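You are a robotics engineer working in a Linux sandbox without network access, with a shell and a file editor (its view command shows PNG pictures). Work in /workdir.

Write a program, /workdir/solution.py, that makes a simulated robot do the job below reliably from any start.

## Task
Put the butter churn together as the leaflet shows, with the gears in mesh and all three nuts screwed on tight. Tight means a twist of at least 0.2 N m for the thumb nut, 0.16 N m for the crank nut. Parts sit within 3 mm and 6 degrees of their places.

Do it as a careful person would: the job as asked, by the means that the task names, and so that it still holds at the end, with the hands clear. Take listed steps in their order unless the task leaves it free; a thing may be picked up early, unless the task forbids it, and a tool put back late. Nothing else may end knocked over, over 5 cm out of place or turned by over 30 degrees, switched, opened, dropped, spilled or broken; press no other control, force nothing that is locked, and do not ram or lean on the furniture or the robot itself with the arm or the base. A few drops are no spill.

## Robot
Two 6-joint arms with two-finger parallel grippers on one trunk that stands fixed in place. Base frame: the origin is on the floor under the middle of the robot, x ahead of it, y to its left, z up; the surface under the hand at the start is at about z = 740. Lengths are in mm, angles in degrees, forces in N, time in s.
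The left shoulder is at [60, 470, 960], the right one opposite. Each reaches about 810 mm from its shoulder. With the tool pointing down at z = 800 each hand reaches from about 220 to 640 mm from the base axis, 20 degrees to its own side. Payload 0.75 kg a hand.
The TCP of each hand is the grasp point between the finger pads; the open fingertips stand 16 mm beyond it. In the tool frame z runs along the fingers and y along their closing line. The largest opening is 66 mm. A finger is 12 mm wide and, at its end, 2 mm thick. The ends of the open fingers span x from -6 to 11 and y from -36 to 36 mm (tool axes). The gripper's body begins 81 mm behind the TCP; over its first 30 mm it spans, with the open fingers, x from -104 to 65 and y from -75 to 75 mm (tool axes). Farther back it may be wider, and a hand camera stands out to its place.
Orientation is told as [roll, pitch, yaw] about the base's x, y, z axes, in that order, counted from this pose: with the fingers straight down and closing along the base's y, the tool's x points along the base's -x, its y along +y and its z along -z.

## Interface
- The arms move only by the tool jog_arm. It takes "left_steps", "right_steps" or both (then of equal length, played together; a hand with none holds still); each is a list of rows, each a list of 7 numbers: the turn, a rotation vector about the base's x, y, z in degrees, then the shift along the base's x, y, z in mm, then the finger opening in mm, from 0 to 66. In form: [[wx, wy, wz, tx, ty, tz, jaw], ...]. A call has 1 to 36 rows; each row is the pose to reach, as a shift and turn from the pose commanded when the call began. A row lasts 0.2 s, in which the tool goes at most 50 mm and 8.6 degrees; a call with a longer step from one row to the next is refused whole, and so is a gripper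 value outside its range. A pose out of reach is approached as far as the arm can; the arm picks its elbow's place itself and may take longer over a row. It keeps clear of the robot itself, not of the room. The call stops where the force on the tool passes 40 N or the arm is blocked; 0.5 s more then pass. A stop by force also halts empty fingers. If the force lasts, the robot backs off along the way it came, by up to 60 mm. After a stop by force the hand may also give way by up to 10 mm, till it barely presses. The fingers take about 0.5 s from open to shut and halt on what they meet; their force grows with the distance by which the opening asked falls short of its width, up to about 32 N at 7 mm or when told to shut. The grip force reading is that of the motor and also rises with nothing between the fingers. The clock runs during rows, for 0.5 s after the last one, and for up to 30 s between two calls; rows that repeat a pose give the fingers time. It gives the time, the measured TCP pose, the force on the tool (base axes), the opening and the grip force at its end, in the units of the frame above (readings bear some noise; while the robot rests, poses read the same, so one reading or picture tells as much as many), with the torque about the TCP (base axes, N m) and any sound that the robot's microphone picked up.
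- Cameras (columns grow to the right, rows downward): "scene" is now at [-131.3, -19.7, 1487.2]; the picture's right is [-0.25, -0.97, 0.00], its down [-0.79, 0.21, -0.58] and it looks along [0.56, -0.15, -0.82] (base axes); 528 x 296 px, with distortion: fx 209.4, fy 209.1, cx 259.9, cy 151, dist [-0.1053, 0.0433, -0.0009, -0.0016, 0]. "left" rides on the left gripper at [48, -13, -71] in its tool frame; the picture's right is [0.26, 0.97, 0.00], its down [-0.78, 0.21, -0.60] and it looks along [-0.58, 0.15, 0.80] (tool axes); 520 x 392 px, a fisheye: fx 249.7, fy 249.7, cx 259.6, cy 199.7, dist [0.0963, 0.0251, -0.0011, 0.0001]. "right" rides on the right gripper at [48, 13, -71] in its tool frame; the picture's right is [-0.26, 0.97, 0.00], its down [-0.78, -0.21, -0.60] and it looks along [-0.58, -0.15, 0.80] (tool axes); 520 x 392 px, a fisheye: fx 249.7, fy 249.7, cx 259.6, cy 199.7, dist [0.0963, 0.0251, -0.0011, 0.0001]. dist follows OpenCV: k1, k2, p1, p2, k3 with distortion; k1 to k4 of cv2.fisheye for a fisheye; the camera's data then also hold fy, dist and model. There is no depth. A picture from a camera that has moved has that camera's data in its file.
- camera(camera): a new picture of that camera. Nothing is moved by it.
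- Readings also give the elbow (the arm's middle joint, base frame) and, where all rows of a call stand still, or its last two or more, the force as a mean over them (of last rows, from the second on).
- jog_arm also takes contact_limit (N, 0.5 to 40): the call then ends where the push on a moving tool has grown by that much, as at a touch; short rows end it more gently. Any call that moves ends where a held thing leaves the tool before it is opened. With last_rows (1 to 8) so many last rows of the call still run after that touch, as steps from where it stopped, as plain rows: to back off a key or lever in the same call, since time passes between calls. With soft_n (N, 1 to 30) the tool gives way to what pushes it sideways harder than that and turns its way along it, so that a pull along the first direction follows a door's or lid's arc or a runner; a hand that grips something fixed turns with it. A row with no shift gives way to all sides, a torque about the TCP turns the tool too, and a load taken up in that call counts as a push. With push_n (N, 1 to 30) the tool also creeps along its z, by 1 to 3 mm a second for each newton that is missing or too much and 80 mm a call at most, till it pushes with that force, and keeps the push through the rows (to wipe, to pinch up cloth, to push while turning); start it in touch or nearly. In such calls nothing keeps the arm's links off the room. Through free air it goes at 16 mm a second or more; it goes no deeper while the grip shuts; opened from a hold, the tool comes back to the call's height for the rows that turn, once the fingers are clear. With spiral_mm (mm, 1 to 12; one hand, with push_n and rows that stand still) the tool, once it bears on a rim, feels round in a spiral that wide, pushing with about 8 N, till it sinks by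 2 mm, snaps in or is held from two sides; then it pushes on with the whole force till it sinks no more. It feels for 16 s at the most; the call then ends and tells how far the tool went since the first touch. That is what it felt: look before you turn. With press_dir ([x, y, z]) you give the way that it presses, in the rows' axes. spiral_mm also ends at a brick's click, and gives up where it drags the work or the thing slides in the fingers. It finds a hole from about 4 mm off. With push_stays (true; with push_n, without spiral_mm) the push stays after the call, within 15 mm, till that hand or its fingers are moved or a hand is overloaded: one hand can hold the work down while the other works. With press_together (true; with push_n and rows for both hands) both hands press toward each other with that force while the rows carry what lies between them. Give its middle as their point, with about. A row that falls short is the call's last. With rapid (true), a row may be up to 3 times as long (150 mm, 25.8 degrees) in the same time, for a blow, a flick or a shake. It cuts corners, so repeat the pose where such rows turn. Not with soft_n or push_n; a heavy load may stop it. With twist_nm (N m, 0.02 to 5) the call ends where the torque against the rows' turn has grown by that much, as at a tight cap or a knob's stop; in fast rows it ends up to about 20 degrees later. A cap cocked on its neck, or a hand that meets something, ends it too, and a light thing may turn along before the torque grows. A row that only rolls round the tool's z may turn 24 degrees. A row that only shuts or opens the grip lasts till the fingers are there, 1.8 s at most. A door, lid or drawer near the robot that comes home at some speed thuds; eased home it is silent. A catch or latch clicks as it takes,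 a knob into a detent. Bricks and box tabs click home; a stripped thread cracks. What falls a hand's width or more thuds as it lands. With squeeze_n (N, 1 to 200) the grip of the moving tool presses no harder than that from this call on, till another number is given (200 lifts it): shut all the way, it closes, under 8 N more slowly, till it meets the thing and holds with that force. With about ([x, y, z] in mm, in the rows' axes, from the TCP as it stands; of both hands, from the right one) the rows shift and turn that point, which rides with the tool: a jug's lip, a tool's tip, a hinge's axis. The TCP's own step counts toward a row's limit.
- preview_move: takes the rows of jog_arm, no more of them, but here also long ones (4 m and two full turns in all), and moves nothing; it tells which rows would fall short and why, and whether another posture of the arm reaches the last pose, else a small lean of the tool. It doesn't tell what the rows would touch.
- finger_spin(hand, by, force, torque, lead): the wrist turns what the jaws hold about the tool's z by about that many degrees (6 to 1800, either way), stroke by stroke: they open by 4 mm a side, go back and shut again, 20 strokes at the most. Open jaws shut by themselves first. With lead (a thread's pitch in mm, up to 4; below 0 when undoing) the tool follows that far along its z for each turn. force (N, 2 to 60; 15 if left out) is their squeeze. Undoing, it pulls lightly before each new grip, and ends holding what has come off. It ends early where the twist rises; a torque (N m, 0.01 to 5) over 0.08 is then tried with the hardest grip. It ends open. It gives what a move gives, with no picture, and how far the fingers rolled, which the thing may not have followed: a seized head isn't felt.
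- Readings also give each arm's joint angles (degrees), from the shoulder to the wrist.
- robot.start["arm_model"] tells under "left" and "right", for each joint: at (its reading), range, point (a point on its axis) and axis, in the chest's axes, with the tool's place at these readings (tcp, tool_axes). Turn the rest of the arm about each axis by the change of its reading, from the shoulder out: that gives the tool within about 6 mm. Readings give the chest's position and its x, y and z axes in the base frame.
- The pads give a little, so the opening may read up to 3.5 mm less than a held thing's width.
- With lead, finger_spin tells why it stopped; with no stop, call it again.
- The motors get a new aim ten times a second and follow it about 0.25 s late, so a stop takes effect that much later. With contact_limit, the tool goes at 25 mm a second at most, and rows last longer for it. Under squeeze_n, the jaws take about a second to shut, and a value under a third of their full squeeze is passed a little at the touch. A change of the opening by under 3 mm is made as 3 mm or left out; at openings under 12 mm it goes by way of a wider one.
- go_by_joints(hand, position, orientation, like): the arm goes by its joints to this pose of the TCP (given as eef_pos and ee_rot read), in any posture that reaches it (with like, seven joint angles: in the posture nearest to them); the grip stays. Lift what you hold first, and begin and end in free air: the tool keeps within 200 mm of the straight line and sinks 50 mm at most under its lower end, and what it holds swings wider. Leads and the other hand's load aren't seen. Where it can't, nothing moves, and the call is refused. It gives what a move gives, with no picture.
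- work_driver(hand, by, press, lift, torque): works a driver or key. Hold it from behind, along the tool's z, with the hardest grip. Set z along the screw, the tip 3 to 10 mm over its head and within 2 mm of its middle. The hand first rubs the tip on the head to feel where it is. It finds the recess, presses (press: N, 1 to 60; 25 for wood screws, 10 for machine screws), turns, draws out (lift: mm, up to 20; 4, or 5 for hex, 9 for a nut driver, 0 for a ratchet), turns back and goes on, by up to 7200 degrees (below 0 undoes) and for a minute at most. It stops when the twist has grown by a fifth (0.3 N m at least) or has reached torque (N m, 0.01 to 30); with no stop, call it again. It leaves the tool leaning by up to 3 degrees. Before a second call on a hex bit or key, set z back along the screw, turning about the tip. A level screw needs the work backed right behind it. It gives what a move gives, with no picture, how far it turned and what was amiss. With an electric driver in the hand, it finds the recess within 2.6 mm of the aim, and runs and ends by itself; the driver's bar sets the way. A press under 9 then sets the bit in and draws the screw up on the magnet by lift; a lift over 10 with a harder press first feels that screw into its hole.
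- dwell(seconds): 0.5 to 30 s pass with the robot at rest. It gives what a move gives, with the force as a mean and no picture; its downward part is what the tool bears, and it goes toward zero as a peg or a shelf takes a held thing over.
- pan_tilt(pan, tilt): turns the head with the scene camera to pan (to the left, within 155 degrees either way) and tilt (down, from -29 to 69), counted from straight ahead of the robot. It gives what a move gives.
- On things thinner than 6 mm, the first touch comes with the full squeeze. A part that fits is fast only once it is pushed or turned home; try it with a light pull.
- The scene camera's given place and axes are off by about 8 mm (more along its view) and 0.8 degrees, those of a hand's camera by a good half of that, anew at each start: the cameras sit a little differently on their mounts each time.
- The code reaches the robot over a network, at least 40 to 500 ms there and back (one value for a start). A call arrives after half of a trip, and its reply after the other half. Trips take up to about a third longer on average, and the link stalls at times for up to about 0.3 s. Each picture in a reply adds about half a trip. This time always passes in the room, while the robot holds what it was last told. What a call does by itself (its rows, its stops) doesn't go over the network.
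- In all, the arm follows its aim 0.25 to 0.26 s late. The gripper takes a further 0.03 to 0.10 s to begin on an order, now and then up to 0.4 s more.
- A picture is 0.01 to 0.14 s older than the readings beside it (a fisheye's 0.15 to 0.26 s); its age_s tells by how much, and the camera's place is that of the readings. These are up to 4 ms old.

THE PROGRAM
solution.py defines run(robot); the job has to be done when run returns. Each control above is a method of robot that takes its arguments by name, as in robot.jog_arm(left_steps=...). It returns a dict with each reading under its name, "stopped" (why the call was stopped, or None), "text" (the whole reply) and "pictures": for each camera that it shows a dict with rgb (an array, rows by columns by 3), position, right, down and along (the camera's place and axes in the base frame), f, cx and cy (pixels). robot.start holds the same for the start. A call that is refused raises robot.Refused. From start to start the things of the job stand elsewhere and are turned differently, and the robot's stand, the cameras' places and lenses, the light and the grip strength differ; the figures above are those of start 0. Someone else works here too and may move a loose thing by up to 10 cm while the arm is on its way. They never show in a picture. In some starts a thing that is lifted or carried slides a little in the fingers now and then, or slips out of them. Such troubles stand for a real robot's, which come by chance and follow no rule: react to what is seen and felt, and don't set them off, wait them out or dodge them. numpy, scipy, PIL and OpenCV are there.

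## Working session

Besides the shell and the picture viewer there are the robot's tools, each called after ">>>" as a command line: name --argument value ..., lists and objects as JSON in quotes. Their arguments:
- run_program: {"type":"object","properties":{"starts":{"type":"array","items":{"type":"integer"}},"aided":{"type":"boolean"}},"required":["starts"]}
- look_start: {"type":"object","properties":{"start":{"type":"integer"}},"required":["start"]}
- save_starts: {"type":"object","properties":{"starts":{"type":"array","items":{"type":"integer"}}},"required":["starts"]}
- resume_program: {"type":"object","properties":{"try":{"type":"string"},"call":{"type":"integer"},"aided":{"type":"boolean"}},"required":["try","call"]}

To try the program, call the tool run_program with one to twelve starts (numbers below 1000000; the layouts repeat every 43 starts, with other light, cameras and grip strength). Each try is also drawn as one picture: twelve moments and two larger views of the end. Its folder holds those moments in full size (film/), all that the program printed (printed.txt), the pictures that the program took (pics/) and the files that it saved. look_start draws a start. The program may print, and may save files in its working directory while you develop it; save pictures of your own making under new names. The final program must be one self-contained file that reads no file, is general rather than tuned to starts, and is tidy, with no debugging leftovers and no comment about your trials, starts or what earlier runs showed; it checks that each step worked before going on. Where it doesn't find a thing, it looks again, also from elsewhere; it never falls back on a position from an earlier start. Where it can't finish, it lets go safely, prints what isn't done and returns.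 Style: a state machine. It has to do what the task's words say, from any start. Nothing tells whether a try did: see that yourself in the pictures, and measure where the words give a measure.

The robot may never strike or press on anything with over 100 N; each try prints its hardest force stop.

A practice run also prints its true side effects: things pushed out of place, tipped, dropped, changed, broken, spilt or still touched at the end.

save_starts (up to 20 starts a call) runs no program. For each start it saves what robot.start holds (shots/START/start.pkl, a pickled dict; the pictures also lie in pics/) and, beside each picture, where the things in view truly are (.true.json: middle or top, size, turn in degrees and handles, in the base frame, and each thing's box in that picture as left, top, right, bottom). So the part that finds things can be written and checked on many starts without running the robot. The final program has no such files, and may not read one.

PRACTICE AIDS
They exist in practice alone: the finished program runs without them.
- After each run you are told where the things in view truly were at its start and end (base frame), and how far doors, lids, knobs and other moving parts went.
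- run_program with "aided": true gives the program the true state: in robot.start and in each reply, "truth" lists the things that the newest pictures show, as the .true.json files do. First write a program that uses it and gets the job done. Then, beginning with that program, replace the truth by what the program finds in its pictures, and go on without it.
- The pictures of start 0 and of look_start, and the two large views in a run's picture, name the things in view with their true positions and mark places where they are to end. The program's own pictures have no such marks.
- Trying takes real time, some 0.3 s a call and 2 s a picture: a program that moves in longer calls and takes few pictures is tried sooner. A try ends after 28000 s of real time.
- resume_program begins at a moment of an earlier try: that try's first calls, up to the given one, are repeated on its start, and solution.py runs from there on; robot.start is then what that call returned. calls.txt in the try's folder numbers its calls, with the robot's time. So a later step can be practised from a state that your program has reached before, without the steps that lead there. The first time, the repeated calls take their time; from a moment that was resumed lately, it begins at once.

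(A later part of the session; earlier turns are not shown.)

```bash
cd /workdir; ls; wc -l src/*.py dev/*.py
```

```text
dev
pics
runs
shots
solution.py
src
start0
tools
   270 src/p1_geo.py
   199 src/p2_parts.py
   267 src/p3_sight.py
   316 src/p4_arm.py
   134 src/p5_bench.py
   146 dev/ba.py
    55 dev/base0.py
    27 dev/bench.py
    10 dev/bench_prep.py
    17 dev/d1.py
    26 dev/d2.py
     9 dev/d3.py
    16 dev/d4.py
    18 dev/e1.py
    41 dev/e2.py
    41 dev/e3.py
    35 dev/e4.py
    69 dev/fing.py
    54 dev/hooks.py
    20 dev/kin_dev.py
    21 dev/lib.py
    14 dev/main1.py
    15 dev/mk.py
   295 dev/p1_geo.py
   295 dev/p1_old.py
    17 dev/plot.py
    21 dev/s1.py
    53 dev/shapes_dev.py
    31 dev/show.py
    21 dev/t_cal.py
    16 dev/t_dbg.py
    21 dev/t_jar.py
    11 dev/t_mount.py
    22 dev/t_play.py
   100 dev/x1.py
    97 dev/x2.py
    23 dev/x2b.py
    24 dev/x3.py
    28 dev/x4.py
    48 dev/x5.py
    48 dev/x6.py
   106 dev/x7.py
  3097 total
```

```bash
cd /workdir; cat src/p1_geo.py src/p2_parts.py
```

```text
import functools
import itertools
from collections import Counter, namedtuple

import cv2
import numpy as np
from scipy.spatial.transform import Rotation

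UP = np.array([0.0, 0.0, 1.0])


# ---------------------------------------------------------------- poses

def turn(vector):
    """Rotation matrix of a rotation vector in degrees."""
    return cv2.Rodrigues(np.radians(np.asarray(vector, float)))[0]


def turn_of(matrix):
    return Rotation.from_matrix(matrix).as_rotvec(degrees=True)


def pose(place=(0, 0, 0), axes=None):
    T = np.eye(4)
    T[:3, 3] = place
    if axes is not None:
        T[:3, :3] = axes
    return T


def upright(x, y, z, yaw=0.0):
    return pose((x, y, z), turn((0, 0, yaw)))


def nudge(step):
    """Small pose from three shifts and three turns."""
    return pose(step[:3], turn(step[3:]))


def step_of(T):
    return np.r_[T[:3, 3], turn_of(T[:3, :3])]


def inv(T):
    return pose(-T[:3, :3].T @ T[:3, 3], T[:3, :3].T)


def apply(T, points):
    return np.asarray(points, float) @ T[:3, :3].T + T[:3, 3]


def carry_over(T):
    """Matrix that restates a small step, given in the axes of T, in the outer axes."""
    R = T[:3, :3]
    return np.block([[R, np.radians(np.cross(T[:3, 3], R.T).T)], [np.zeros((3, 3)), R]])


def spread(*deviations, about=(0, 0, 0)):
    """Covariance of a step, from its deviations in shift and in turn about a point."""
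    lever = carry_over(pose(about))
    return lever @ np.diag(np.square(np.array(deviations, float))) @ lever.T


def shifted(T, shift):
    return pose(T[:3, 3] + np.asarray(shift, float), T[:3, :3])


def between(A, B, share):
    swing = turn_of(B[:3, :3] @ A[:3, :3].T)
    return pose(A[:3, 3] + share * (B - A)[:3, 3], turn(share * swing) @ A[:3, :3])


def apart(A, B):
    """Level distance between two poses."""
    return norm((A - B)[:2, 3])


def unit(v):
    return v / np.linalg.norm(v, axis=-1, keepdims=True)


def norm(v):
    return float(np.linalg.norm(v))


def wrap(angle, period=360.0):
    return (angle + period / 2) % period - period / 2


def yaw_of(T):
    return float(np.degrees(np.arctan2(T[1, 0] - T[0, 1], T[0, 0] + T[1, 1])))


def tilt_of(T):
    return float(np.degrees(np.arccos(np.clip(T[2, 2], -1, 1))))


def bearing(v):
    return float(np.degrees(np.arctan2(v[1], v[0])))


# ---------------------------------------------------------------- shapes

class Solid:
    """Convex body between a lower and an upper outline, perhaps with a hole."""

    def __init__(self, low, high, circle=None, hole=None, tag='', smooth=False):
        self.low, self.high, self.circle = np.asarray(low, float), np.asarray(high, float), circle
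        self.hole, self.tag, self.smooth = hole, tag, smooth or circle is not None
        along = np.roll(self.low, -1, 0) - self.low
        sides = unit(np.cross(along, self.high - self.low))
        self.normals = np.vstack([sides, UP, -UP])
        self.offsets = np.r_[(sides * self.low).sum(1), self.high[0, 2], -self.low[0, 2]]

    def distance(self, points):
        """Roughly how far each point lies outside the body."""
        if self.circle is None:
            outside = (points @ self.normals.T - self.offsets).max(1)
        else:
            x, y, r0, r1 = self.circle
            z0, z1, z = self.low[0, 2], self.high[0, 2], points[:, 2]
            wall = np.hypot(points[:, 0] - x, points[:, 1] - y) - np.interp(z, (z0, z1), (r0, r1))
            outside = np.maximum(wall, np.maximum(z0 - z, z - z1))
        return outside if self.hole is None else np.maximum(outside, -self.hole.distance(points))

    def skin(self, spacing):
        """Points all over the body's sides."""
        levels = np.linspace(0, 1, int(np.ceil((self.high - self.low)[0, 2] / spacing)) + 1)
        rings = [self.low + level * (self.high - self.low) for level in levels]
        if self.circle is not None:
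            return np.vstack([ring[::3] for ring in rings])
        return np.vstack([np.linspace(p, q, int(norm(q - p) / spacing) + 1, endpoint=False)
                          for ring in rings for p, q in zip(ring, np.roll(ring, -1, 0))])

    def span(self, points, rays, margin):
        """The stretch of each ray that lies in the body, shrunk by the margin."""
        rate = rays @ self.normals.T
        rate[np.abs(rate) < 1e-9] = 1e-9
        t = (self.offsets - margin - points @ self.normals.T) / rate
        return np.maximum(np.where(rate < 0, t, -1e9).max(1), 0), np.where(rate > 0, t, 1e9).min(1)

    def hides(self, points, rays, lengths, margin):
        a, b = self.span(points, rays, margin)
        b = np.minimum(b, lengths)
        depth = b - a
        if self.hole is not None:
            c, d = self.hole.span(points, rays, -margin - 0.1)
            depth = depth - np.maximum(np.minimum(b, d) - np.maximum(a, c), 0)
        return depth > 0.01

    def rim(self, upper, spacing):
        """Points along one outline, with their directions."""
        ring = self.high if upper else self.low
        if self.circle is not None:
            x, y, r = self.circle[0], self.circle[1], self.circle[3 if upper else 2]
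            a = np.linspace(0, 2 * np.pi, max(16, int(2 * np.pi * r / spacing + 0.37)), endpoint=False)
            return (np.c_[x + r * np.cos(a), y + r * np.sin(a), np.full(len(a), ring[0, 2])],
                    np.c_[-np.sin(a), np.cos(a), 0 * a])
        parts = [segment(p, q, spacing) for p, q in zip(ring, np.roll(ring, -1, 0))]
        return np.vstack([p for p, _ in parts]), np.vstack([d for _, d in parts])

    def flanks(self, eye, spacing):
        """Points on the upright edges, or on the contour of a round body."""
        if self.circle is not None:
            x, y, r0, r1 = self.circle
            z0, z1 = self.low[0, 2], self.high[0, 2]
            d = np.hypot(eye[0] - x, eye[1] - y)
            c = (r0 + (r1 - r0) * (eye[2] - z0) / (z1 - z0)) / max(d, 1e-6)
            pairs = []
            for sign in (1, -1) if abs(c) < 1 else ():
                a = np.arctan2(eye[1] - y, eye[0] - x) + sign * np.arccos(c)
                pairs.append([np.array([x + r * np.cos(a), y + r * np.sin(a), z]) for r, z in ((r0, z0), (r1, z1))])
        else:
            facing = self.normals[:-2] @ eye > self.offsets[:-2]
            keep = facing != np.roll(facing, 1) if self.smooth else facing | np.roll(facing, 1)
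            pairs = list(zip(self.low[keep], self.high[keep]))
        parts = [segment(p, q, spacing) for p, q in pairs]
        empty = [np.zeros((0, 3))]
        return np.vstack([p for p, _ in parts] + empty), np.vstack([d for _, d in parts] + empty)


def segment(p, q, spacing):
    count = max(1, int(norm(q - p) / spacing + 0.37))
    t = (np.arange(count)[:, None] + 0.5) / count
    return p + t * (q - p), np.tile(unit(q - p), (count, 1))


def cylinder(r, z0, z1, at=(0, 0), top=None, **more):
    top = r if top is None else top
    a = np.linspace(0, 2 * np.pi, 24 if r < 20 else 64, endpoint=False)
    low, high = (np.c_[at[0] + k * np.cos(a), at[1] + k * np.sin(a), np.full(len(a), z)] for k, z in ((r, z0), (top, z1)))
    return Solid(low, high, circle=(at[0], at[1], r, top), **more)


def prism(outline, z0, z1, top=None, **more):
    top = outline if top is None else top
    return Solid(np.c_[outline, np.full(len(outline), z0)], np.c_[top, np.full(len(outline), z1)], **more)


def square(side):
    return side / 2 * np.array([[1.0, 1], [-1, 1], [-1, -1], [1, -1]])


def bar(p, q, width):
    p, q = np.asarray(p, float), np.asarray(q, float)
    side = unit(np.array([p[1] - q[1], q[0] - p[0]])) * width / 2
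    return np.array([p - side, q - side, q + side, p + side])


def rounded(length, width, radius):
    a = np.linspace(0, np.pi / 2, 7)
    return np.vstack([(square(2)[k] * (length / 2 - radius, width / 2 - radius))
                      + radius * np.c_[np.cos(a + k * np.pi / 2), np.sin(a + k * np.pi / 2)] for k in range(4)])


def tooth(angle, root, tip, root_width, tip_width):
    outline = np.array([[root, -root_width / 2], [tip, -tip_width / 2], [tip, tip_width / 2], [root, root_width / 2]])
    return outline @ turn((0, 0, angle))[:2, :2].T


class Shape:
    """A union of solids and its edges. Faint edges don't show in pictures; bare solids lack the thing's colour."""

    def __init__(self, solids, spacing=1.5, clear=False, faint=(), bare=(), lines=()):
        self.solids, self.spacing, self.clear, self.faint, self.bare = solids, spacing, clear, faint, bare
        points, directions, tags = [], [], []
        for solid in solids:
            for body, name in ((solid, solid.tag), (solid.hole, solid.tag + ' hole')):
                for upper in (True, False) if body is not None else ():
                    p, d = body.rim(upper, spacing * (2 if np.ptp(body.low[:, 0]) > 80 else 1))
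                    out = np.cross(d, UP)
                    filled = sum(self.distance(p + a * out + b * UP) < 0 for a in (0.12, -0.12) for b in (0.12, -0.12))
                    crease = filled % 2 == 1
                    points.append(p[crease])
                    directions.append(d[crease])
                    tags += [name + (' top' if upper else ' foot')] * int(crease.sum())
        for radius, height in lines:
            p, d = cylinder(radius, 0, height).rim(True, 2 * spacing)
            points.append(p)
            directions.append(d)
            tags += ['line'] * len(p)
        self.points, self.directions, self.tags = np.vstack(points), np.vstack(directions), np.array(tags)
        self.radius, self.height = np.hypot(*self.points[:, :2].T).max(), self.points[:, 2].max()
        self.heart = self.points[self.painted(self.tags)].mean(0)

    def painted(self, tags):
        return np.array([tag.split()[0] not in self.bare for tag in tags], bool)

    def distance(self, points):
        return np.min([solid.distance(points) for solid in self.solids], 0)

    def skin(self, spacing):
        return np.vstack([solid.skin(spacing) for solid in self.solids])

    def hides(self, points, eye, margin=0.15):
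        hidden = np.zeros(len(points), bool)
        if not self.clear:
            lengths = np.linalg.norm(eye - points, axis=1)
            rays = (eye - points) / lengths[:, None]
            for solid in self.solids:
                hidden |= solid.hides(points, rays, lengths, margin)
        return hidden

    def edges(self, eye):
        flanks = [solid.flanks(eye, self.spacing) for solid in self.solids]
        tags = [solid.tag + ' side' for solid, (p, _) in zip(self.solids, flanks) for _ in p]
        tags = np.r_[self.tags, np.array(tags, str)]
        keep = ~np.isin(tags, self.faint)
        return (np.vstack([self.points] + [p for p, _ in flanks])[keep],
                np.vstack([self.directions] + [d for _, d in flanks])[keep], tags[keep])
# ---------------------------------------------------------------- the churn's parts
# Each part has its origin under its bore. The frame's front faces its -x.

TABLE = 740.0
TRAY_FLOOR = 6.0
PLATE = 10.2
POST = np.array([22.1, 64.3])
POST_TOP, STUD_TOP = 133.0, 148.5
BRIDGE = 7.7
PIN = np.array([-42.7, 0.0])
PIN_TOP = 43.9


def frame_shape():
    solids = [prism(rounded(139.7, 176, 20.3) + (0.66, 0), 0, PLATE, smooth=True, tag='plate'),
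              cylinder(55, PLATE, 15.6, hole=cylinder(51.1, PLATE, 15.6), tag='ring')]
    for side in (1, -1):
        solids += [cylinder(6.2, PLATE, POST_TOP, POST * (1, side), tag='post'),
                   cylinder(3.9, POST_TOP, STUD_TOP, POST * (1, side), tag='stud')]
    return Shape(solids, 2.0, faint=('ring foot', 'ring hole foot', 'post foot'), bare=('stud',))


def jar_shape():
    return Shape([cylinder(50, 0.5, 100, tag='wall')], 2.5, clear=True, lines=[(50.3, height) for height in (30, 50, 70)])


def paddle_shape():
    solids = [cylinder(4.85, 0, 119.7, tag='shaft'), prism(square(7), 119.7, 141, tag='square'),
              cylinder(7.75, 16.8, 75, tag='wood')]
    for low, high in ((18.4, 41.9), (48.8, 70.3)):
        solids += [prism(bar(-end, end, 3.5), low, high, tag='blade') for end in 33.75 * np.eye(2)]
    return Shape(solids, bare=('shaft', 'square'))


def lid_shape():
    return Shape([cylinder(51.2, 7.4, 10.6, tag='disc'),
                  cylinder(11.7, 10.6, 27, hole=cylinder(5.3, 10.6, 27), tag='hub')])


def bridge_shape():
    solids = [cylinder(13.1, 0, BRIDGE, hole=cylinder(7.5, 0, BRIDGE), tag='hub'),
              cylinder(10.8, 0, BRIDGE, PIN, tag='boss'), prism(bar((-8, 0), PIN, 17.7), 0, BRIDGE, tag='arm'),
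              cylinder(4.0, BRIDGE, 37.2, PIN, tag='pin'), cylinder(3.3, 37.2, PIN_TOP, PIN, tag='thread')]
    for eye in (POST, POST * (1, -1)):
        solids += [cylinder(11.9, 0, BRIDGE, eye, hole=cylinder(5.5, 0, BRIDGE, eye), tag='eye'),
                   prism(bar(8 * unit(eye), eye - 6 * unit(eye), 15.3), 0, BRIDGE, tag='arm')]
    return Shape(solids, bare=('pin', 'thread'))


def thumb_nut_shape():
    return Shape([cylinder(14.2, 5.4, 14.9, hole=cylinder(4.05, 5.4, 14.9), tag='knurl')], 1.0)


def small_gear_shape():
    solids = [cylinder(9.64, 0, 16.8, hole=prism(square(7.2), 0, 16.8), tag='hub')]
    return Shape(solids + [prism(tooth(30 * k, 9.3, 13.85, 2.9, 0.6), 0, 8.9, tag='tooth') for k in range(12)], 1.0)


def large_gear_shape():
    solids = [cylinder(27.95, 0, 8.5, tag='disc'), cylinder(12, 8.5, 20.7, tag='hub'),
              prism(square(14.1), 20.7, 26.4, hole=prism(square(8.8), 20.7, 26.4), tag='square'),
              prism(square(14.1), 26.4, 27.4, top=square(11), hole=prism(square(8.8), 26.4, 27.4), tag='bevel')]
    return Shape(solids + [prism(tooth(6 + 12 * k, 27.75, 31.9, 3.0, 0.6), 0, 8.5, tag='tooth') for k in range(30)])


def crank_shape():
    knob, weight = (46.1, 0), (-35.1, 0)
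    return Shape([cylinder(15, 0, 5.5, hole=prism(square(14.9), 0, 5.5), tag='eye'),
                  prism(bar((9, 0), knob, 12.4), 0, 5.5, tag='arm'), prism(bar((-9, 0), weight, 12.4), 0, 5.5, tag='arm'),
                  cylinder(8.7, 5.5, 31.6, knob, top=9.2, tag='knob'), cylinder(13.8, 0, 11.6, weight, tag='weight'),
                  cylinder(13.8, 11.6, 13.6, weight, top=12.4, tag='cap')], bare=('eye', 'arm', 'weight', 'cap'))


def crank_nut_shape():
    return Shape([cylinder(13.1, 5, 14.3, tag='knurl'), cylinder(13.1, 14.3, 16.5, top=9, tag='dome')], 1.0)


def tray_shape(length, width, height):
    """A tray's rim."""
    hollow = prism(rounded(length - 8, width - 8, 14), -50, height + 50, smooth=True)
    return Shape([prism(rounded(length, width, 18), 0, height, hole=hollow, smooth=True, tag='rim')], 3.0,
                 faint=('rim foot', 'rim side'))


@functools.lru_cache(None)
def finger_shape(opening):
    """Both fingers in the tool's axes."""
    solids = []
    for side in (1, -1):
        def section(x0, x1, inner, outer):
            y0, y1 = sorted((side * (opening / 2 + inner), side * (opening / 2 + outer)))
            return np.array([[x1, y1], [x0, y1], [x0, y0], [x1, y0]])
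        middle = section(-21.1, 19.1, 5.42, 25.75)
        solids += [prism(middle, -38, 16.2, top=section(-1.44, 8.48, 0.05, 1.76), smooth=True, tag='wedge'),
                   prism(section(-27.35, 26, 7.2, 34), -55, -38, top=middle, smooth=True, tag='root'),
                   prism(section(-36, 0, 6, 34), -81, -55, top=section(-27.35, 0, 7.2, 34), smooth=True, tag='root')]
    return Shape(solids, 1.0, faint=('wedge foot', 'root foot', 'root top', 'root side'))


@functools.lru_cache(None)
def hand_skin(opening):
    """Points all over the hand in the tool's axes, and the gap that each should keep from other things."""
    body = np.array([[65.0, 75], [-104, 75], [-104, -75], [65, -75]])
    points = np.vstack([finger_shape(opening).skin(7), cylinder(20, -81, -55, (48, 0)).skin(15),
                        cylinder(45, -230, -111).skin(25)] + [prism(k * body, -111, -81).skin(20) for k in (1, 0.75, 0.5)])
    return points, np.clip(1.5 + 0.12 * (16 - points[:, 2]), 1.5, 11)


def green(r, g, b):
    return ((g - np.maximum(r, b)) / (g + 10) - 0.04) / 0.1


def red(r, g, b):
    return ((r - np.maximum(g, b)) / (r + 10) - 0.25) / 0.2


def brass(r, g, b):
    return ((np.minimum(r, g) - b) / (g + 10) - 0.2) / 0.2


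def wood(r, g, b):
    return ((r - b) / (r + 10) - 0.15) / 0.15


def white(r, g, b):
    return (r / (b + 10) - 0.76) / 0.12


def black(r, g, b):
    most, least = np.maximum(np.maximum(r, g), b), np.minimum(np.minimum(r, g), b)
    return np.minimum((140 - most) / 50, (0.4 - (most - least) / (most + 20)) / 0.15)


def dark(r, g, b):
    return (110 - np.maximum(np.maximum(r, g), b)) / 40


def stack(*steps):
    """A plain stand-in for a round part, from the radius and top of each step."""
    feet = [0] + [top for _, top in steps]
    return Shape([cylinder(radius, foot, top, tag='step') for (radius, top), foot in zip(steps, feet)])


class Thing:
    """Something on the table, how to tell it in a picture, and what is known of its place.

    least is the share of its edges that a picture must match; yaws are those to try in a search;
    twins are turns after which it looks nearly the same. Besides its pose it has a 'local' one
    in the frame while it is on the churn, and a 'held' one in the tool while it is carried.
    """

    def __init__(self, name, shape, colour, least, yaws=(0,), rough=None, twins=()):
        self.name, self.shape, self.colour, self.least = name, shape, colour, least
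        self.yaws, self.rough, self.twins = yaws, rough or shape, twins
        self.pose, self.sure, self.ruled_out = None, False, []
        self.local, self.held = None, None


# The fingertips pinch 'at' this place, 'tip' mm high, and read 'width'; 'yaws' is None where any will do.
Grip = namedtuple('Grip', 'at tip opening width lean yaws', defaults=(0, None))
# A part meets its seat 'entry' mm above its 'place' in the frame, and fits there every 'period' degrees.
Seat = namedtuple('Seat', 'place entry period', defaults=(None,))
# A nut runs down in about 'turn' degrees, and is then tightened to 'twist'; 'needed' is the least that will do.
Thread = namedtuple('Thread', 'turn twist needed')
PITCH = 1.25


class Part(Thing):
    """A thing that goes onto the frame."""

    def __init__(self, grip, seat, *looks, thread=None, **more):
        super().__init__(*looks, **more)
        self.grip, self.seat, self.thread = grip, seat, thread
        self.grasped, self.turned, self.done = None, 0.0, False
        self.skin = self.rough.skin(12)


def churn_parts():
    """The parts in the leaflet's order."""
    top = POST_TOP + BRIDGE
    crank_yaws = [side + skew for side in (0, 180) for skew in (0, 15, -15, 30, -30)]
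    thumb_nuts = [Part(Grip((0, 0), 4.5, 44, 26.5), Seat((POST[0], side * POST[1], top), 7.4),
                       name, thumb_nut_shape(), brass, 0.7, rough=stack((14.2, 14.9)), thread=Thread(2035, 0.32, 0.2))
                  for name, side in (('first thumb nut', -1), ('second thumb nut', 1))]
    return [
        Part(Grip((0, -48.6), 71, 26, 4.0, 20), Seat((0, 0, 11.5), 5.0), 'jar', jar_shape(), None, 0.45),
        Part(Grip((0, 0), 103, 36, 8.6, 20), Seat((0, 0, 18), 10.0), 'paddle', paddle_shape(), wood, 0.45, range(0, 90, 15)),
        Part(Grip((0, 0), 12.8, 44, 22.6, 10), Seat((0, 0, 106), 53.0), 'lid', lid_shape(), None, 0.6),
        Part(Grip((-24, 0), 0.6, 36, 17.5, 10, (0, 180)), Seat((0, 0, POST_TOP), 15.5, 360),
             'bridge', bridge_shape(), green, 0.5, range(0, 360, 10)),
        *thumb_nuts,
        Part(Grip((0, 0), 10.3, 36, 17.9), Seat((0, 0, top), 18.3, 90), 'small gear', small_gear_shape(), brass, 0.48,
             rough=stack((12.5, 8.9), (9.6, 16.8)), twins=(30, 60)),
        Part(Grip((0, 0), 11.8, 40, 23.4), Seat((*PIN, top), 36.2, 12), 'large gear', large_gear_shape(), red, 0.45,
             rough=stack((30.5, 8.5), (12, 20.7), (8, 27.4)), twins=range(12, 180, 12)),
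        Part(Grip((0, 0), 0.7, 46, 28.9, 0, crank_yaws), Seat((*PIN, top + 21), 6.7, 90),
             'crank', crank_shape(), wood, 0.42, range(0, 360, 10)),
        Part(Grip((0, 0), 7.5, 40, 24.7), Seat((*PIN, POST_TOP + 37.2), 6.9), 'crank nut', crank_nut_shape(), black, 0.55,
             thread=Thread(1920, 0.28, 0.16))]
```

```bash
cd /workdir; cat src/p3_sight.py src/p5_bench.py
```

```text
# ---------------------------------------------------------------- pictures

class Picture:
    """One camera picture with its lens."""

    def __init__(self, data):
        self.rgb = np.ascontiguousarray(data['rgb'])
        self.image = cv2.GaussianBlur(self.rgb.astype(np.float32), (0, 0), 0.6)
        self.focal = np.array([data['f'], data.get('fy', data['f'])], float)
        self.centre = np.array([data['cx'], data['cy']], float)
        self.dist = np.asarray(data['dist'], float)
        self.fisheye = data['model'] == 'fisheye'
        axes = np.array([data['right'], data['down'], data['along']], float).T
        self.told = pose(data['position'], Rotation.from_matrix(axes).as_matrix())
        self.size = np.array(self.rgb.shape[1::-1])
        self.free = np.ones(self.rgb.shape[:2], np.uint8)
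        self.maps = {}

    def project(self, points):
        """Pixels of points given in the camera's axes."""
        x, y, z = np.moveaxis(np.asarray(points, float), -1, 0)
        k = self.dist
        if self.fisheye:
            r = np.hypot(x, y) + 1e-12
            t = np.minimum(np.arctan2(r, z), 1.6)
            t2 = t * t
            scale = t * (1 + t2 * (k[0] + t2 * (k[1] + t2 * (k[2] + t2 * k[3])))) / r
            flat = np.stack([x * scale, y * scale], -1)
        else:
            x, y = x / np.maximum(z, 1e-3), y / np.maximum(z, 1e-3)
            r2 = x * x + y * y
            scale = 1 + r2 * (k[0] + r2 * (k[1] + r2 * k[4]))
            flat = np.stack([x * scale + 2 * k[2] * x * y + k[3] * (r2 + 2 * x * x),
                             y * scale + k[2] * (r2 + 2 * y * y) + 2 * k[3] * x * y], -1)
        return flat * self.focal + self.centre

    def rays(self, pixels):
        flat = ((np.asarray(pixels, float) - self.centre) / self.focal).reshape(-1, 1, 2)
        undo = cv2.fisheye.undistortPoints if self.fisheye else cv2.undistortPoints
        flat = undo(flat, np.eye(3), self.dist).reshape(-1, 2)
        return unit(np.c_[flat, np.ones(len(flat))])

    def shows(self, pixels, border=3):
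        inside = ((pixels > border) & (pixels < self.size - 1 - border)).all(-1)
        spots = np.clip(np.round(pixels).astype(int), 0, self.size - 1)
        return inside & (self.free[spots[..., 1], spots[..., 0]] > 0)

    def sample(self, pixels, image=None):
        grid = pixels.astype(np.float32).reshape(len(pixels), -1, 2)
        values = cv2.remap(self.image if image is None else image, grid[..., 0], grid[..., 1],
                           cv2.INTER_LINEAR, borderMode=cv2.BORDER_REPLICATE)
        return values.reshape(pixels.shape[:-1] + values.shape[2:])

    def normals(self, points, directions):
        pixels = self.project(points)
        along = self.project(points + 0.05 * directions) - pixels
        along /= np.linalg.norm(along, axis=-1, keepdims=True) + 1e-12
        return pixels, np.stack([-along[..., 1], along[..., 0]], -1)

    def edge_table(self, pixels, normals, reach, lines):
        """For each half pixel across each point: the offset and strength of the likeliest edge near there."""
        offsets = np.arange(-reach - 1.0, reach + 1.01, 0.5, dtype=np.float32)
        along = np.c_[normals[:, 1], -normals[:, 0]]
        line = pixels[:, None] + offsets[None, :, None] * normals[:, None]
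        before, middle, after = (self.sample(line + k * along[:, None]) for k in (-0.8, 0, 0.8))
        profile = (before + middle + after) / 3
        slope = np.linalg.norm(profile[:, 2:] - profile[:, :-2], axis=-1)
        if lines.any():
            grey = profile[lines].mean(-1)
            slope[lines] = 3 * (cv2.GaussianBlur(grey, (15, 1), 4) - cv2.GaussianBlur(grey, (5, 1), 1))[:, 1:-1]
        askew = np.linalg.norm(after - before, axis=-1)[:, 2:-2] / 1.6
        left, top, right = slope[:, :-2], slope[:, 1:-1], slope[:, 2:]
        offsets = offsets[2:-2]
        strength = ((top >= left) & (top > right) & (top > 2.5)) * top ** 3 / (top ** 2 + 2 * askew ** 2 + 1e-6)
        exact = offsets + 0.25 * np.clip((left - right) / np.minimum(left - 2 * top + right, -1e-6), -1, 1)
        nearness = 1 / (1 + (offsets[:, None] - offsets) ** 2)
        best = ((strength / (strength + 8))[:, None, :] * nearness).argmax(2)
        return np.take_along_axis(exact, best, 1), np.take_along_axis(strength, best, 1)

    def grain(self, blur):
        """Map of the edges' directions, as the cosine and sine of twice their normal's angle."""
        if blur not in self.maps:
            smooth = cv2.GaussianBlur(self.image, (0, 0), 0.7)
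            gx, gy = cv2.Sobel(smooth, -1, 1, 0) / 8, cv2.Sobel(smooth, -1, 0, 1) / 8
            xx, xy, yy = (gx * gx).sum(2), (gx * gy).sum(2), (gy * gy).sum(2)
            field = np.dstack([xx - yy, 2 * xy]) * (self.free / (xx + yy + 16))[..., None]
            self.maps[blur] = cv2.GaussianBlur(field, (0, 0), blur)
        return self.maps[blur]

    def tint(self, colour, blur):
        """Map from 0 to 1 of how well each pixel has the colour."""
        if (colour, blur) not in self.maps:
            match = np.clip(colour(*np.moveaxis(self.image, -1, 0)), 0, 1)
            self.maps[colour, blur] = cv2.GaussianBlur(match, (0, 0), blur)
        return self.maps[colour, blur]

    def mask(self, shape, T):
        """Marks what a near shape covers."""
        covered = np.zeros_like(self.free)
        for solid in shape.solids:
            corners = np.vstack([solid.low, solid.high])
            points = np.vstack([a + np.linspace(0, 1, 7)[:, None] * (corners - a)[:, None] for a in corners])
            pixels = np.clip(self.project(apply(T, points.reshape(-1, 3))), -2000, 2000)
            cv2.fillConvexPoly(covered, cv2.convexHull(np.round(pixels).astype(np.int32)), 1)
        self.free = 1 - cv2.dilate(covered, np.ones((5, 5), np.uint8))
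        self.maps = {}


# ---------------------------------------------------------------- fitting shapes to pictures
# Poses are in the camera's axes here; a doubt is the covariance of a step in the shape's own axes.

PROBE = 0.01
PROBES = [nudge(step) for step in PROBE * np.eye(6)]


def outline(picture, shape, T, screens=(), whole=False):
    """The shape's edge points that should show, with their directions and tags."""
    eye = inv(T)[:3, 3]
    points, directions, tags = shape.edges(eye)
    keep = np.ones(len(points), bool) if whole else picture.shows(picture.project(apply(T, points)))
    keep[keep] = ~shape.hides(points[keep], eye)
    for other, U in screens:
        keep[keep] = ~other.hides(apply(inv(U) @ T, points[keep]), inv(U)[:3, 3])
    return points[keep], directions[keep], tags[keep]


def contour_sides(shape, T, points, directions):
    """For each edge point: 1 or -1 where the shape fills only that side of it, else 0."""
    eye = inv(T)[:3, 3]
    across = unit(np.cross(points - eye, directions))
    filled = [shape.hides(eye + 4 * (points + side * across - eye), eye, 0) for side in (0.7, -0.7)]
    return filled[0].astype(int) - filled[1]


def sketch(picture, shape, T, screens, count):
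    """A sample of the shape's edge points, with their directions and the sides on which its colour lies."""
    points, directions, tags = outline(picture, shape, T, screens, whole=True)
    chosen = np.random.default_rng(0).permutation(len(points))[:count]
    points, directions = points[chosen], directions[chosen]
    return points, directions, contour_sides(shape, T, points, directions) * shape.painted(tags[chosen])


def colour_share(picture, shape, colour, T, screens):
    """How much of the shape's contour has the colour on its inner side."""
    points, directions, sides = sketch(picture, shape, T, screens, 300)
    pixels, normals = picture.normals(apply(T, points), directions @ T[:3, :3].T)
    inner = (pixels + 2.5 * sides[:, None] * normals)[(sides != 0) & picture.shows(pixels)]
    return float(picture.sample(inner[None], picture.tint(colour, 1)).mean()) if len(inner) else 0.0


def likeness(picture, pixels, normals, sides, colour, blur, edges=1.0):
    """For each point: how well the picture shows an edge there, with the colour on its filled side."""
    field = picture.sample(pixels, picture.grain(blur))
    nx, ny = normals[..., 0], normals[..., 1]
    match = edges * (field[..., 0] * (nx * nx - ny * ny) + field[..., 1] * 2 * nx * ny) * np.sqrt(blur)
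    if colour:
        tint, gap = picture.tint(colour, blur), (1 + blur) * normals
        ahead, behind = picture.sample(pixels + gap, tint), picture.sample(pixels - gap, tint)
        match = match + 1.5 * sides * (ahead - behind) + 0.15 * (sides == 0) * (ahead + behind)
    return match * picture.shows(pixels)


def hunt(picture, shape, colour, T, doubt, screens=(), tries=150, edges=1.0):
    """The pose within the doubt at which the shape's edges and colour match best."""
    random = np.random.default_rng(0)
    values, axes = np.linalg.eigh(doubt)
    scale = axes * np.sqrt(values)
    middle, width, merit = np.zeros(6), np.eye(6), 0.0
    for round_ in range(12):
        if round_ % 4 == 0:
            points, directions, sides = sketch(picture, shape, T @ nudge(scale @ middle), screens, 160)
            if len(points) < 8:
                return T, 0.0
        draws = middle + random.standard_normal((tries, 6)) @ width.T
        draws[0] = middle
        steps = draws @ scale.T
        turns = T[:3, :3] @ Rotation.from_rotvec(steps[:, 3:], degrees=True).as_matrix()
        placed = points @ turns.transpose(0, 2, 1) + apply(T, steps[:, :3])[:, None]
        pixels, normals = picture.normals(placed, directions @ turns.transpose(0, 2, 1))
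        scatter = np.sqrt(np.mean(((pixels - pixels[0]) * normals).sum(-1) ** 2))
        blur = min((1, 2, 4, 8), key=lambda b: abs(np.log(b * 3 / (scatter + 0.1))))
        merits = likeness(picture, pixels, normals, sides, colour, blur, edges).mean(1) - 0.003 * (draws ** 2).sum(1)
        elite = draws[np.argsort(-merits)[:max(10, tries // 12)]]
        width = np.linalg.cholesky(0.45 * width @ width.T + 0.55 * np.cov(elite.T))
        middle, merit = elite.mean(0), float(merits.max())
    return T @ nudge(scale @ middle), merit


def sweep(picture, shape, colour, spots, height, yaws, count=5):
    """The likeliest poses of an upright shape among these spots and yaws, in the base frame."""
    view, best = inv(picture.camera), np.full((len(spots), 2), -1.0)
    cells = np.unique(spots // 120, axis=0, return_inverse=True)[1].ravel()
    for cell, yaw in itertools.product(np.unique(cells), yaws):
        members = np.flatnonzero(cells == cell)
        if colour and shape.radius < 100:
            hearts = apply(view, apply(upright(0, 0, height, yaw), shape.heart) + np.c_[spots[members], 0 * members])
            members = members[picture.sample(picture.project(hearts)[None], picture.tint(colour, 4))[0] > 0.1]
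        if not len(members):
            continue
        middle = spots[members].mean(0)
        T = view @ upright(*middle, height, yaw)
        points, directions, sides = sketch(picture, shape, T, (), 90)
        placed = apply(T, points)
        normals = picture.normals(placed, directions @ T[:3, :3].T)[1]
        pixels = picture.project(placed + ((spots[members] - middle) @ view[:3, :2].T)[:, None])
        merits = likeness(picture, pixels, normals, sides, colour, 2).mean(1)
        better = merits > best[members, 0]
        best[members[better]] = np.c_[merits, np.full(len(merits), yaw)][better]
    found = []
    while len(found) < count and len(best) and best[:, 0].max() > 0.25:
        k = best[:, 0].argmax()
        found.append((best[k, 0], upright(*spots[k], height, best[k, 1])))
        best[np.linalg.norm(spots - spots[k], axis=1) < 10 + shape.radius / 3, 0] = -1
    return found


class Fit:
    """A shape drawn onto a picture's edges, from a start that is near the truth."""

    def __init__(self, picture, shape, start, expected, doubt, screens=(), contour=False):
        self.picture, self.expected, self.belief = picture, expected, np.linalg.inv(doubt)
        self.pose, self.support, self.count, self.merit, self.weights = start, 0.0, 0, 0.0, np.zeros((6, 6))
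        self.random = np.random.default_rng(0)
        for limit, stages in ((300, ((12, 3.0), (8, 1.5))), (900, ((4, 0), (4, 0)))):
            self.points, self.directions, self.tags = outline(picture, shape, self.pose, screens)
            if contour and len(self.points):
                self.keep(contour_sides(shape, self.pose, self.points, self.directions) != 0)
            if len(self.points) < 12:
                return
            self.keep(self.random.permutation(len(self.points))[:limit])
            for reach, scatter in stages:
                self.draw(reach, scatter)
        self.count = len(self.points)
        self.matched = (self.strength > 5) & (np.abs(self.offsets) < 0.9)
        self.support = float(self.matched.mean())

    def keep(self, chosen):
        self.points, self.directions, self.tags = self.points[chosen], self.directions[chosen], self.tags[chosen]

    def draw(self, reach, scatter):
        """Lets many poses, scattered by so many pixels, sink onto the edges, and takes the best."""
        T, count = self.pose, len(self.points)
        self.pixels, normals = self.picture.normals(apply(T, self.points), self.directions @ T[:3, :3].T)
        moved = self.picture.project(np.array([apply(T @ step, self.points) for step in PROBES]))
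        slopes = ((moved - self.pixels) * normals).sum(-1) / PROBE
        squares = (slopes[:, None] * slopes).reshape(36, count).T
        places, strengths = self.picture.edge_table(self.pixels, normals, reach, self.tags == 'line')
        astray, share = step_of(inv(T) @ self.expected), min(1, 80 / count)
        soft = np.linalg.cholesky(np.linalg.inv(6 * slopes @ slopes.T / count + self.belief * scatter ** 2 + 1e-9 * np.eye(6)))
        steps = np.zeros((1, 6))
        for width in (scatter, scatter / 2) if scatter else (0,):
            if width:
                steps = np.vstack([steps, np.resize(steps, (60, 6)) + width * self.random.standard_normal((60, 6)) @ soft.T])
            for kernel in np.geomspace(max(width * 0.7, 1), 0.8, 9):
                shifts = steps @ slopes
                cells = np.arange(count), np.clip(np.round(2 * (shifts + reach)).astype(int), 0, places.shape[1] - 1)
                offsets, strength = places[cells] - shifts, strengths[cells]
                clear = share * strength / (strength + 8)
                merits = (clear * np.exp(-offsets ** 2)).sum(1) - 0.15 * ((astray - steps) @ self.belief * (astray - steps)).sum(1)
                weight = 4 * clear / (1 + (offsets / kernel) ** 2) ** 2
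                weights = (weight @ squares).reshape(-1, 6, 6)
                pull = (weight * offsets) @ slopes.T + (astray - steps) @ self.belief
                steps = steps + 1.5 * np.linalg.solve(weights + self.belief, pull[..., None])[..., 0]
            order = np.argsort(-merits)
            steps = steps[order[:5]]
        self.pose, self.merit, self.weights = T @ nudge(steps[0]), float(merits[order[0]]), weights[order[0]]
        self.offsets, self.strength = offsets[order[0]], strength[order[0]]
# ---------------------------------------------------------------- the table and what stands on it

NEAR_SIDE, FAR_SIDE, HALF_WIDTH = 180.0, 720.0, 660.0
SIGHT = 540.0
RESTING = spread(9, 9, 2.5, 0.3, 0.3, 6)
VIEW_DOUBT = spread(1.2, 1.2, 1.2, 0.3, 0.3, 0.3)


def table_spots(picture, step, sight=SIGHT):
    """A grid over the part of the table that a picture shows."""
    spots = np.mgrid[NEAR_SIDE:FAR_SIDE:step, -HALF_WIDTH:HALF_WIDTH:step].reshape(2, -1).T
    seen = apply(inv(picture.camera), np.c_[spots, np.full(len(spots), TABLE + 15)])
    return spots[picture.shows(picture.project(seen)) & (np.linalg.norm(seen, axis=1) < sight) & (seen[:, 2] > 0)]


class Bench:
    """All that is known of the frame, the parts and the trays."""

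    def __init__(self):
        self.frame = Thing('frame', frame_shape(), green, 0.42, range(-180, 180, 15), twins=(180,))
        self.frame.local = np.eye(4)
        self.trays = [Thing('tray', tray_shape(*size), white, 0.65, range(0, 180, 6)) for size in ((245, 270, 14), (118, 355, 20))]
        self.parts = churn_parts()
        self.named = {thing.name: thing for thing in (self.frame, *self.parts)}

    def loose(self):
        return [part for part in self.parts if part.local is None and part.held is None]

    def known(self):
        return [thing for thing in (self.frame, *self.trays, *self.parts) if thing.pose is not None]

    def move_churn(self, T):
        for thing in (self.frame, *self.parts):
            if thing.local is not None:
                thing.pose = T @ thing.local

    def rested(self, T):
        """The pose stood upright on the table or on a tray."""
        in_tray = any(tray.sure and tray.shape.solids[0].hole.distance(apply(inv(tray.pose), [T[:3, 3]]))[0] < 0
                      for tray in self.trays)
        return upright(*T[:2, 3], TABLE + TRAY_FLOOR * in_tray, yaw_of(T))

    def gap(self, points, margins=0.0, without=None):
        """How much room these points have, beyond their margins, from all that stands about."""
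        gap, margins = 30.0, np.broadcast_to(margins, len(points))
        for thing in self.known():
            if thing is not without and thing.held is None:
                local = apply(inv(thing.pose), points)
                near = (np.hypot(local[:, 0], local[:, 1]) < thing.rough.radius + 40) & (local[:, 2] < thing.rough.height + 40)
                if near.any():
                    gap = min(gap, float((thing.rough.distance(local[near]) - margins[near]).min()))
        return gap

    # -- seeing

    @staticmethod
    def shown(picture, thing, T):
        """The share of a thing that a picture would show."""
        points = apply(inv(picture.camera) @ T, thing.rough.points)
        return float((picture.shows(picture.project(points)) & (np.linalg.norm(points, axis=1) < SIGHT + 60)).mean())

    def measure(self, picture, thing, expected, doubt, camera=VIEW_DOUBT, twins=False):
        """Fits a thing near where it is expected. The fit tells where it was 'seen' and whether it is 'good'."""
        view = inv(picture.camera)
        screens = [(other.rough, view @ other.pose) for other in self.known()
                   if other is not thing and other.sure and apart(other.pose, expected) < 150]

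        def belief(T):
            lever = carry_over(inv(T))
            return T, doubt + lever @ camera @ lever.T

        def match(T):
            points, directions, _ = outline(picture, thing.shape, T, screens)
            pixels, normals = picture.normals(apply(T, points)[None], directions[None] @ T[:3, :3].T)
            return likeness(picture, pixels, normals, None, None, 1).sum()

        prior = belief(view @ expected)
        fit = Fit(picture, thing.shape, hunt(picture, thing.shape, thing.colour, *prior, screens)[0], *prior, screens)
        if twins and thing.twins and fit.count:
            twist = max((upright(0, 0, 0, yaw) for yaw in (0, *thing.twins)), key=lambda twist: match(fit.pose @ twist))
            fit = Fit(picture, thing.shape, fit.pose @ twist, *belief(prior[0] @ twist), screens)
        fit.seen, fit.good = picture.camera @ fit.pose, fit.support >= thing.least and fit.count >= 25
        fit.screens = screens
        return fit

    @staticmethod
    def coloured(picture, thing, fit):
        return not thing.colour or colour_share(picture, thing.shape, thing.colour, fit.pose, fit.screens) > 0.25

    def review(self, picture):
        """Brings the loose things up to date with a picture."""
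        for thing in (*self.trays, *self.loose()):
            if thing.sure:
                share = self.shown(picture, thing, thing.pose)
                if share > (0.25 if thing in self.trays else 0.6):
                    fit = self.measure(picture, thing, thing.pose, RESTING)
                    if fit.good and not self.in_the_way(thing, fit.seen):
                        self.note(thing, fit.seen)
                    elif share > 0.85 and thing not in self.trays:
                        thing.sure = False
        for things in (self.trays, self.loose()):
            self.discover(picture, [thing for thing in things if not thing.sure])

    def discover(self, picture, things):
        """Looks all over a picture for things whose places are not known."""
        finds = []
        for thing in things:
            spots = table_spots(picture, 7.0 if thing in self.trays else 3.5)
            for _, T in sweep(picture, thing.rough, thing.colour, spots, TABLE + 3, thing.yaws):
                if self.shown(picture, thing, T) > 0.7 and not self.in_the_way(thing, T):
                    fit = self.measure(picture, thing, T, spread(3, 3, 3, 0.3, 0.3, 10))
                    if fit.good and self.coloured(picture, thing, fit) and all(apart(fit.seen, U) > 20 for U in thing.ruled_out):
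                        finds.append((fit.support / thing.least * np.sqrt(thing.shape.radius), thing, fit.seen))
        for _, thing, T in sorted(finds, key=lambda find: -find[0]):
            if not thing.sure and not self.in_the_way(thing, T):
                self.note(thing, T)

    def overlapping(self, thing, T):
        def within(a, A, b, B):
            return b.rough.distance(apply(inv(B) @ A, [(0, 0, 6), a.rough.heart])).min() < 6
        if thing in self.trays:
            return [tray for tray in self.trays if tray is not thing and tray.sure and apart(tray.pose, T) < 170]
        return [other for other in self.known() if other is not thing and other not in self.trays
                and (within(thing, T, other, other.pose) or within(other, other.pose, thing, T))]

    def in_the_way(self, thing, T):
        """Whether something that is at least about as big is known to stand there."""
        return any(other.sure and (other.local is not None or other.shape.radius > 0.7 * thing.shape.radius)
                   for other in self.overlapping(thing, T))

    def note(self, thing, T):
        for other in self.overlapping(thing, T):
            other.pose, other.sure = None, False
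        thing.pose, thing.sure = upright(*T[:2, 3], TABLE, yaw_of(T)) if thing in self.trays else self.rested(T), True
```

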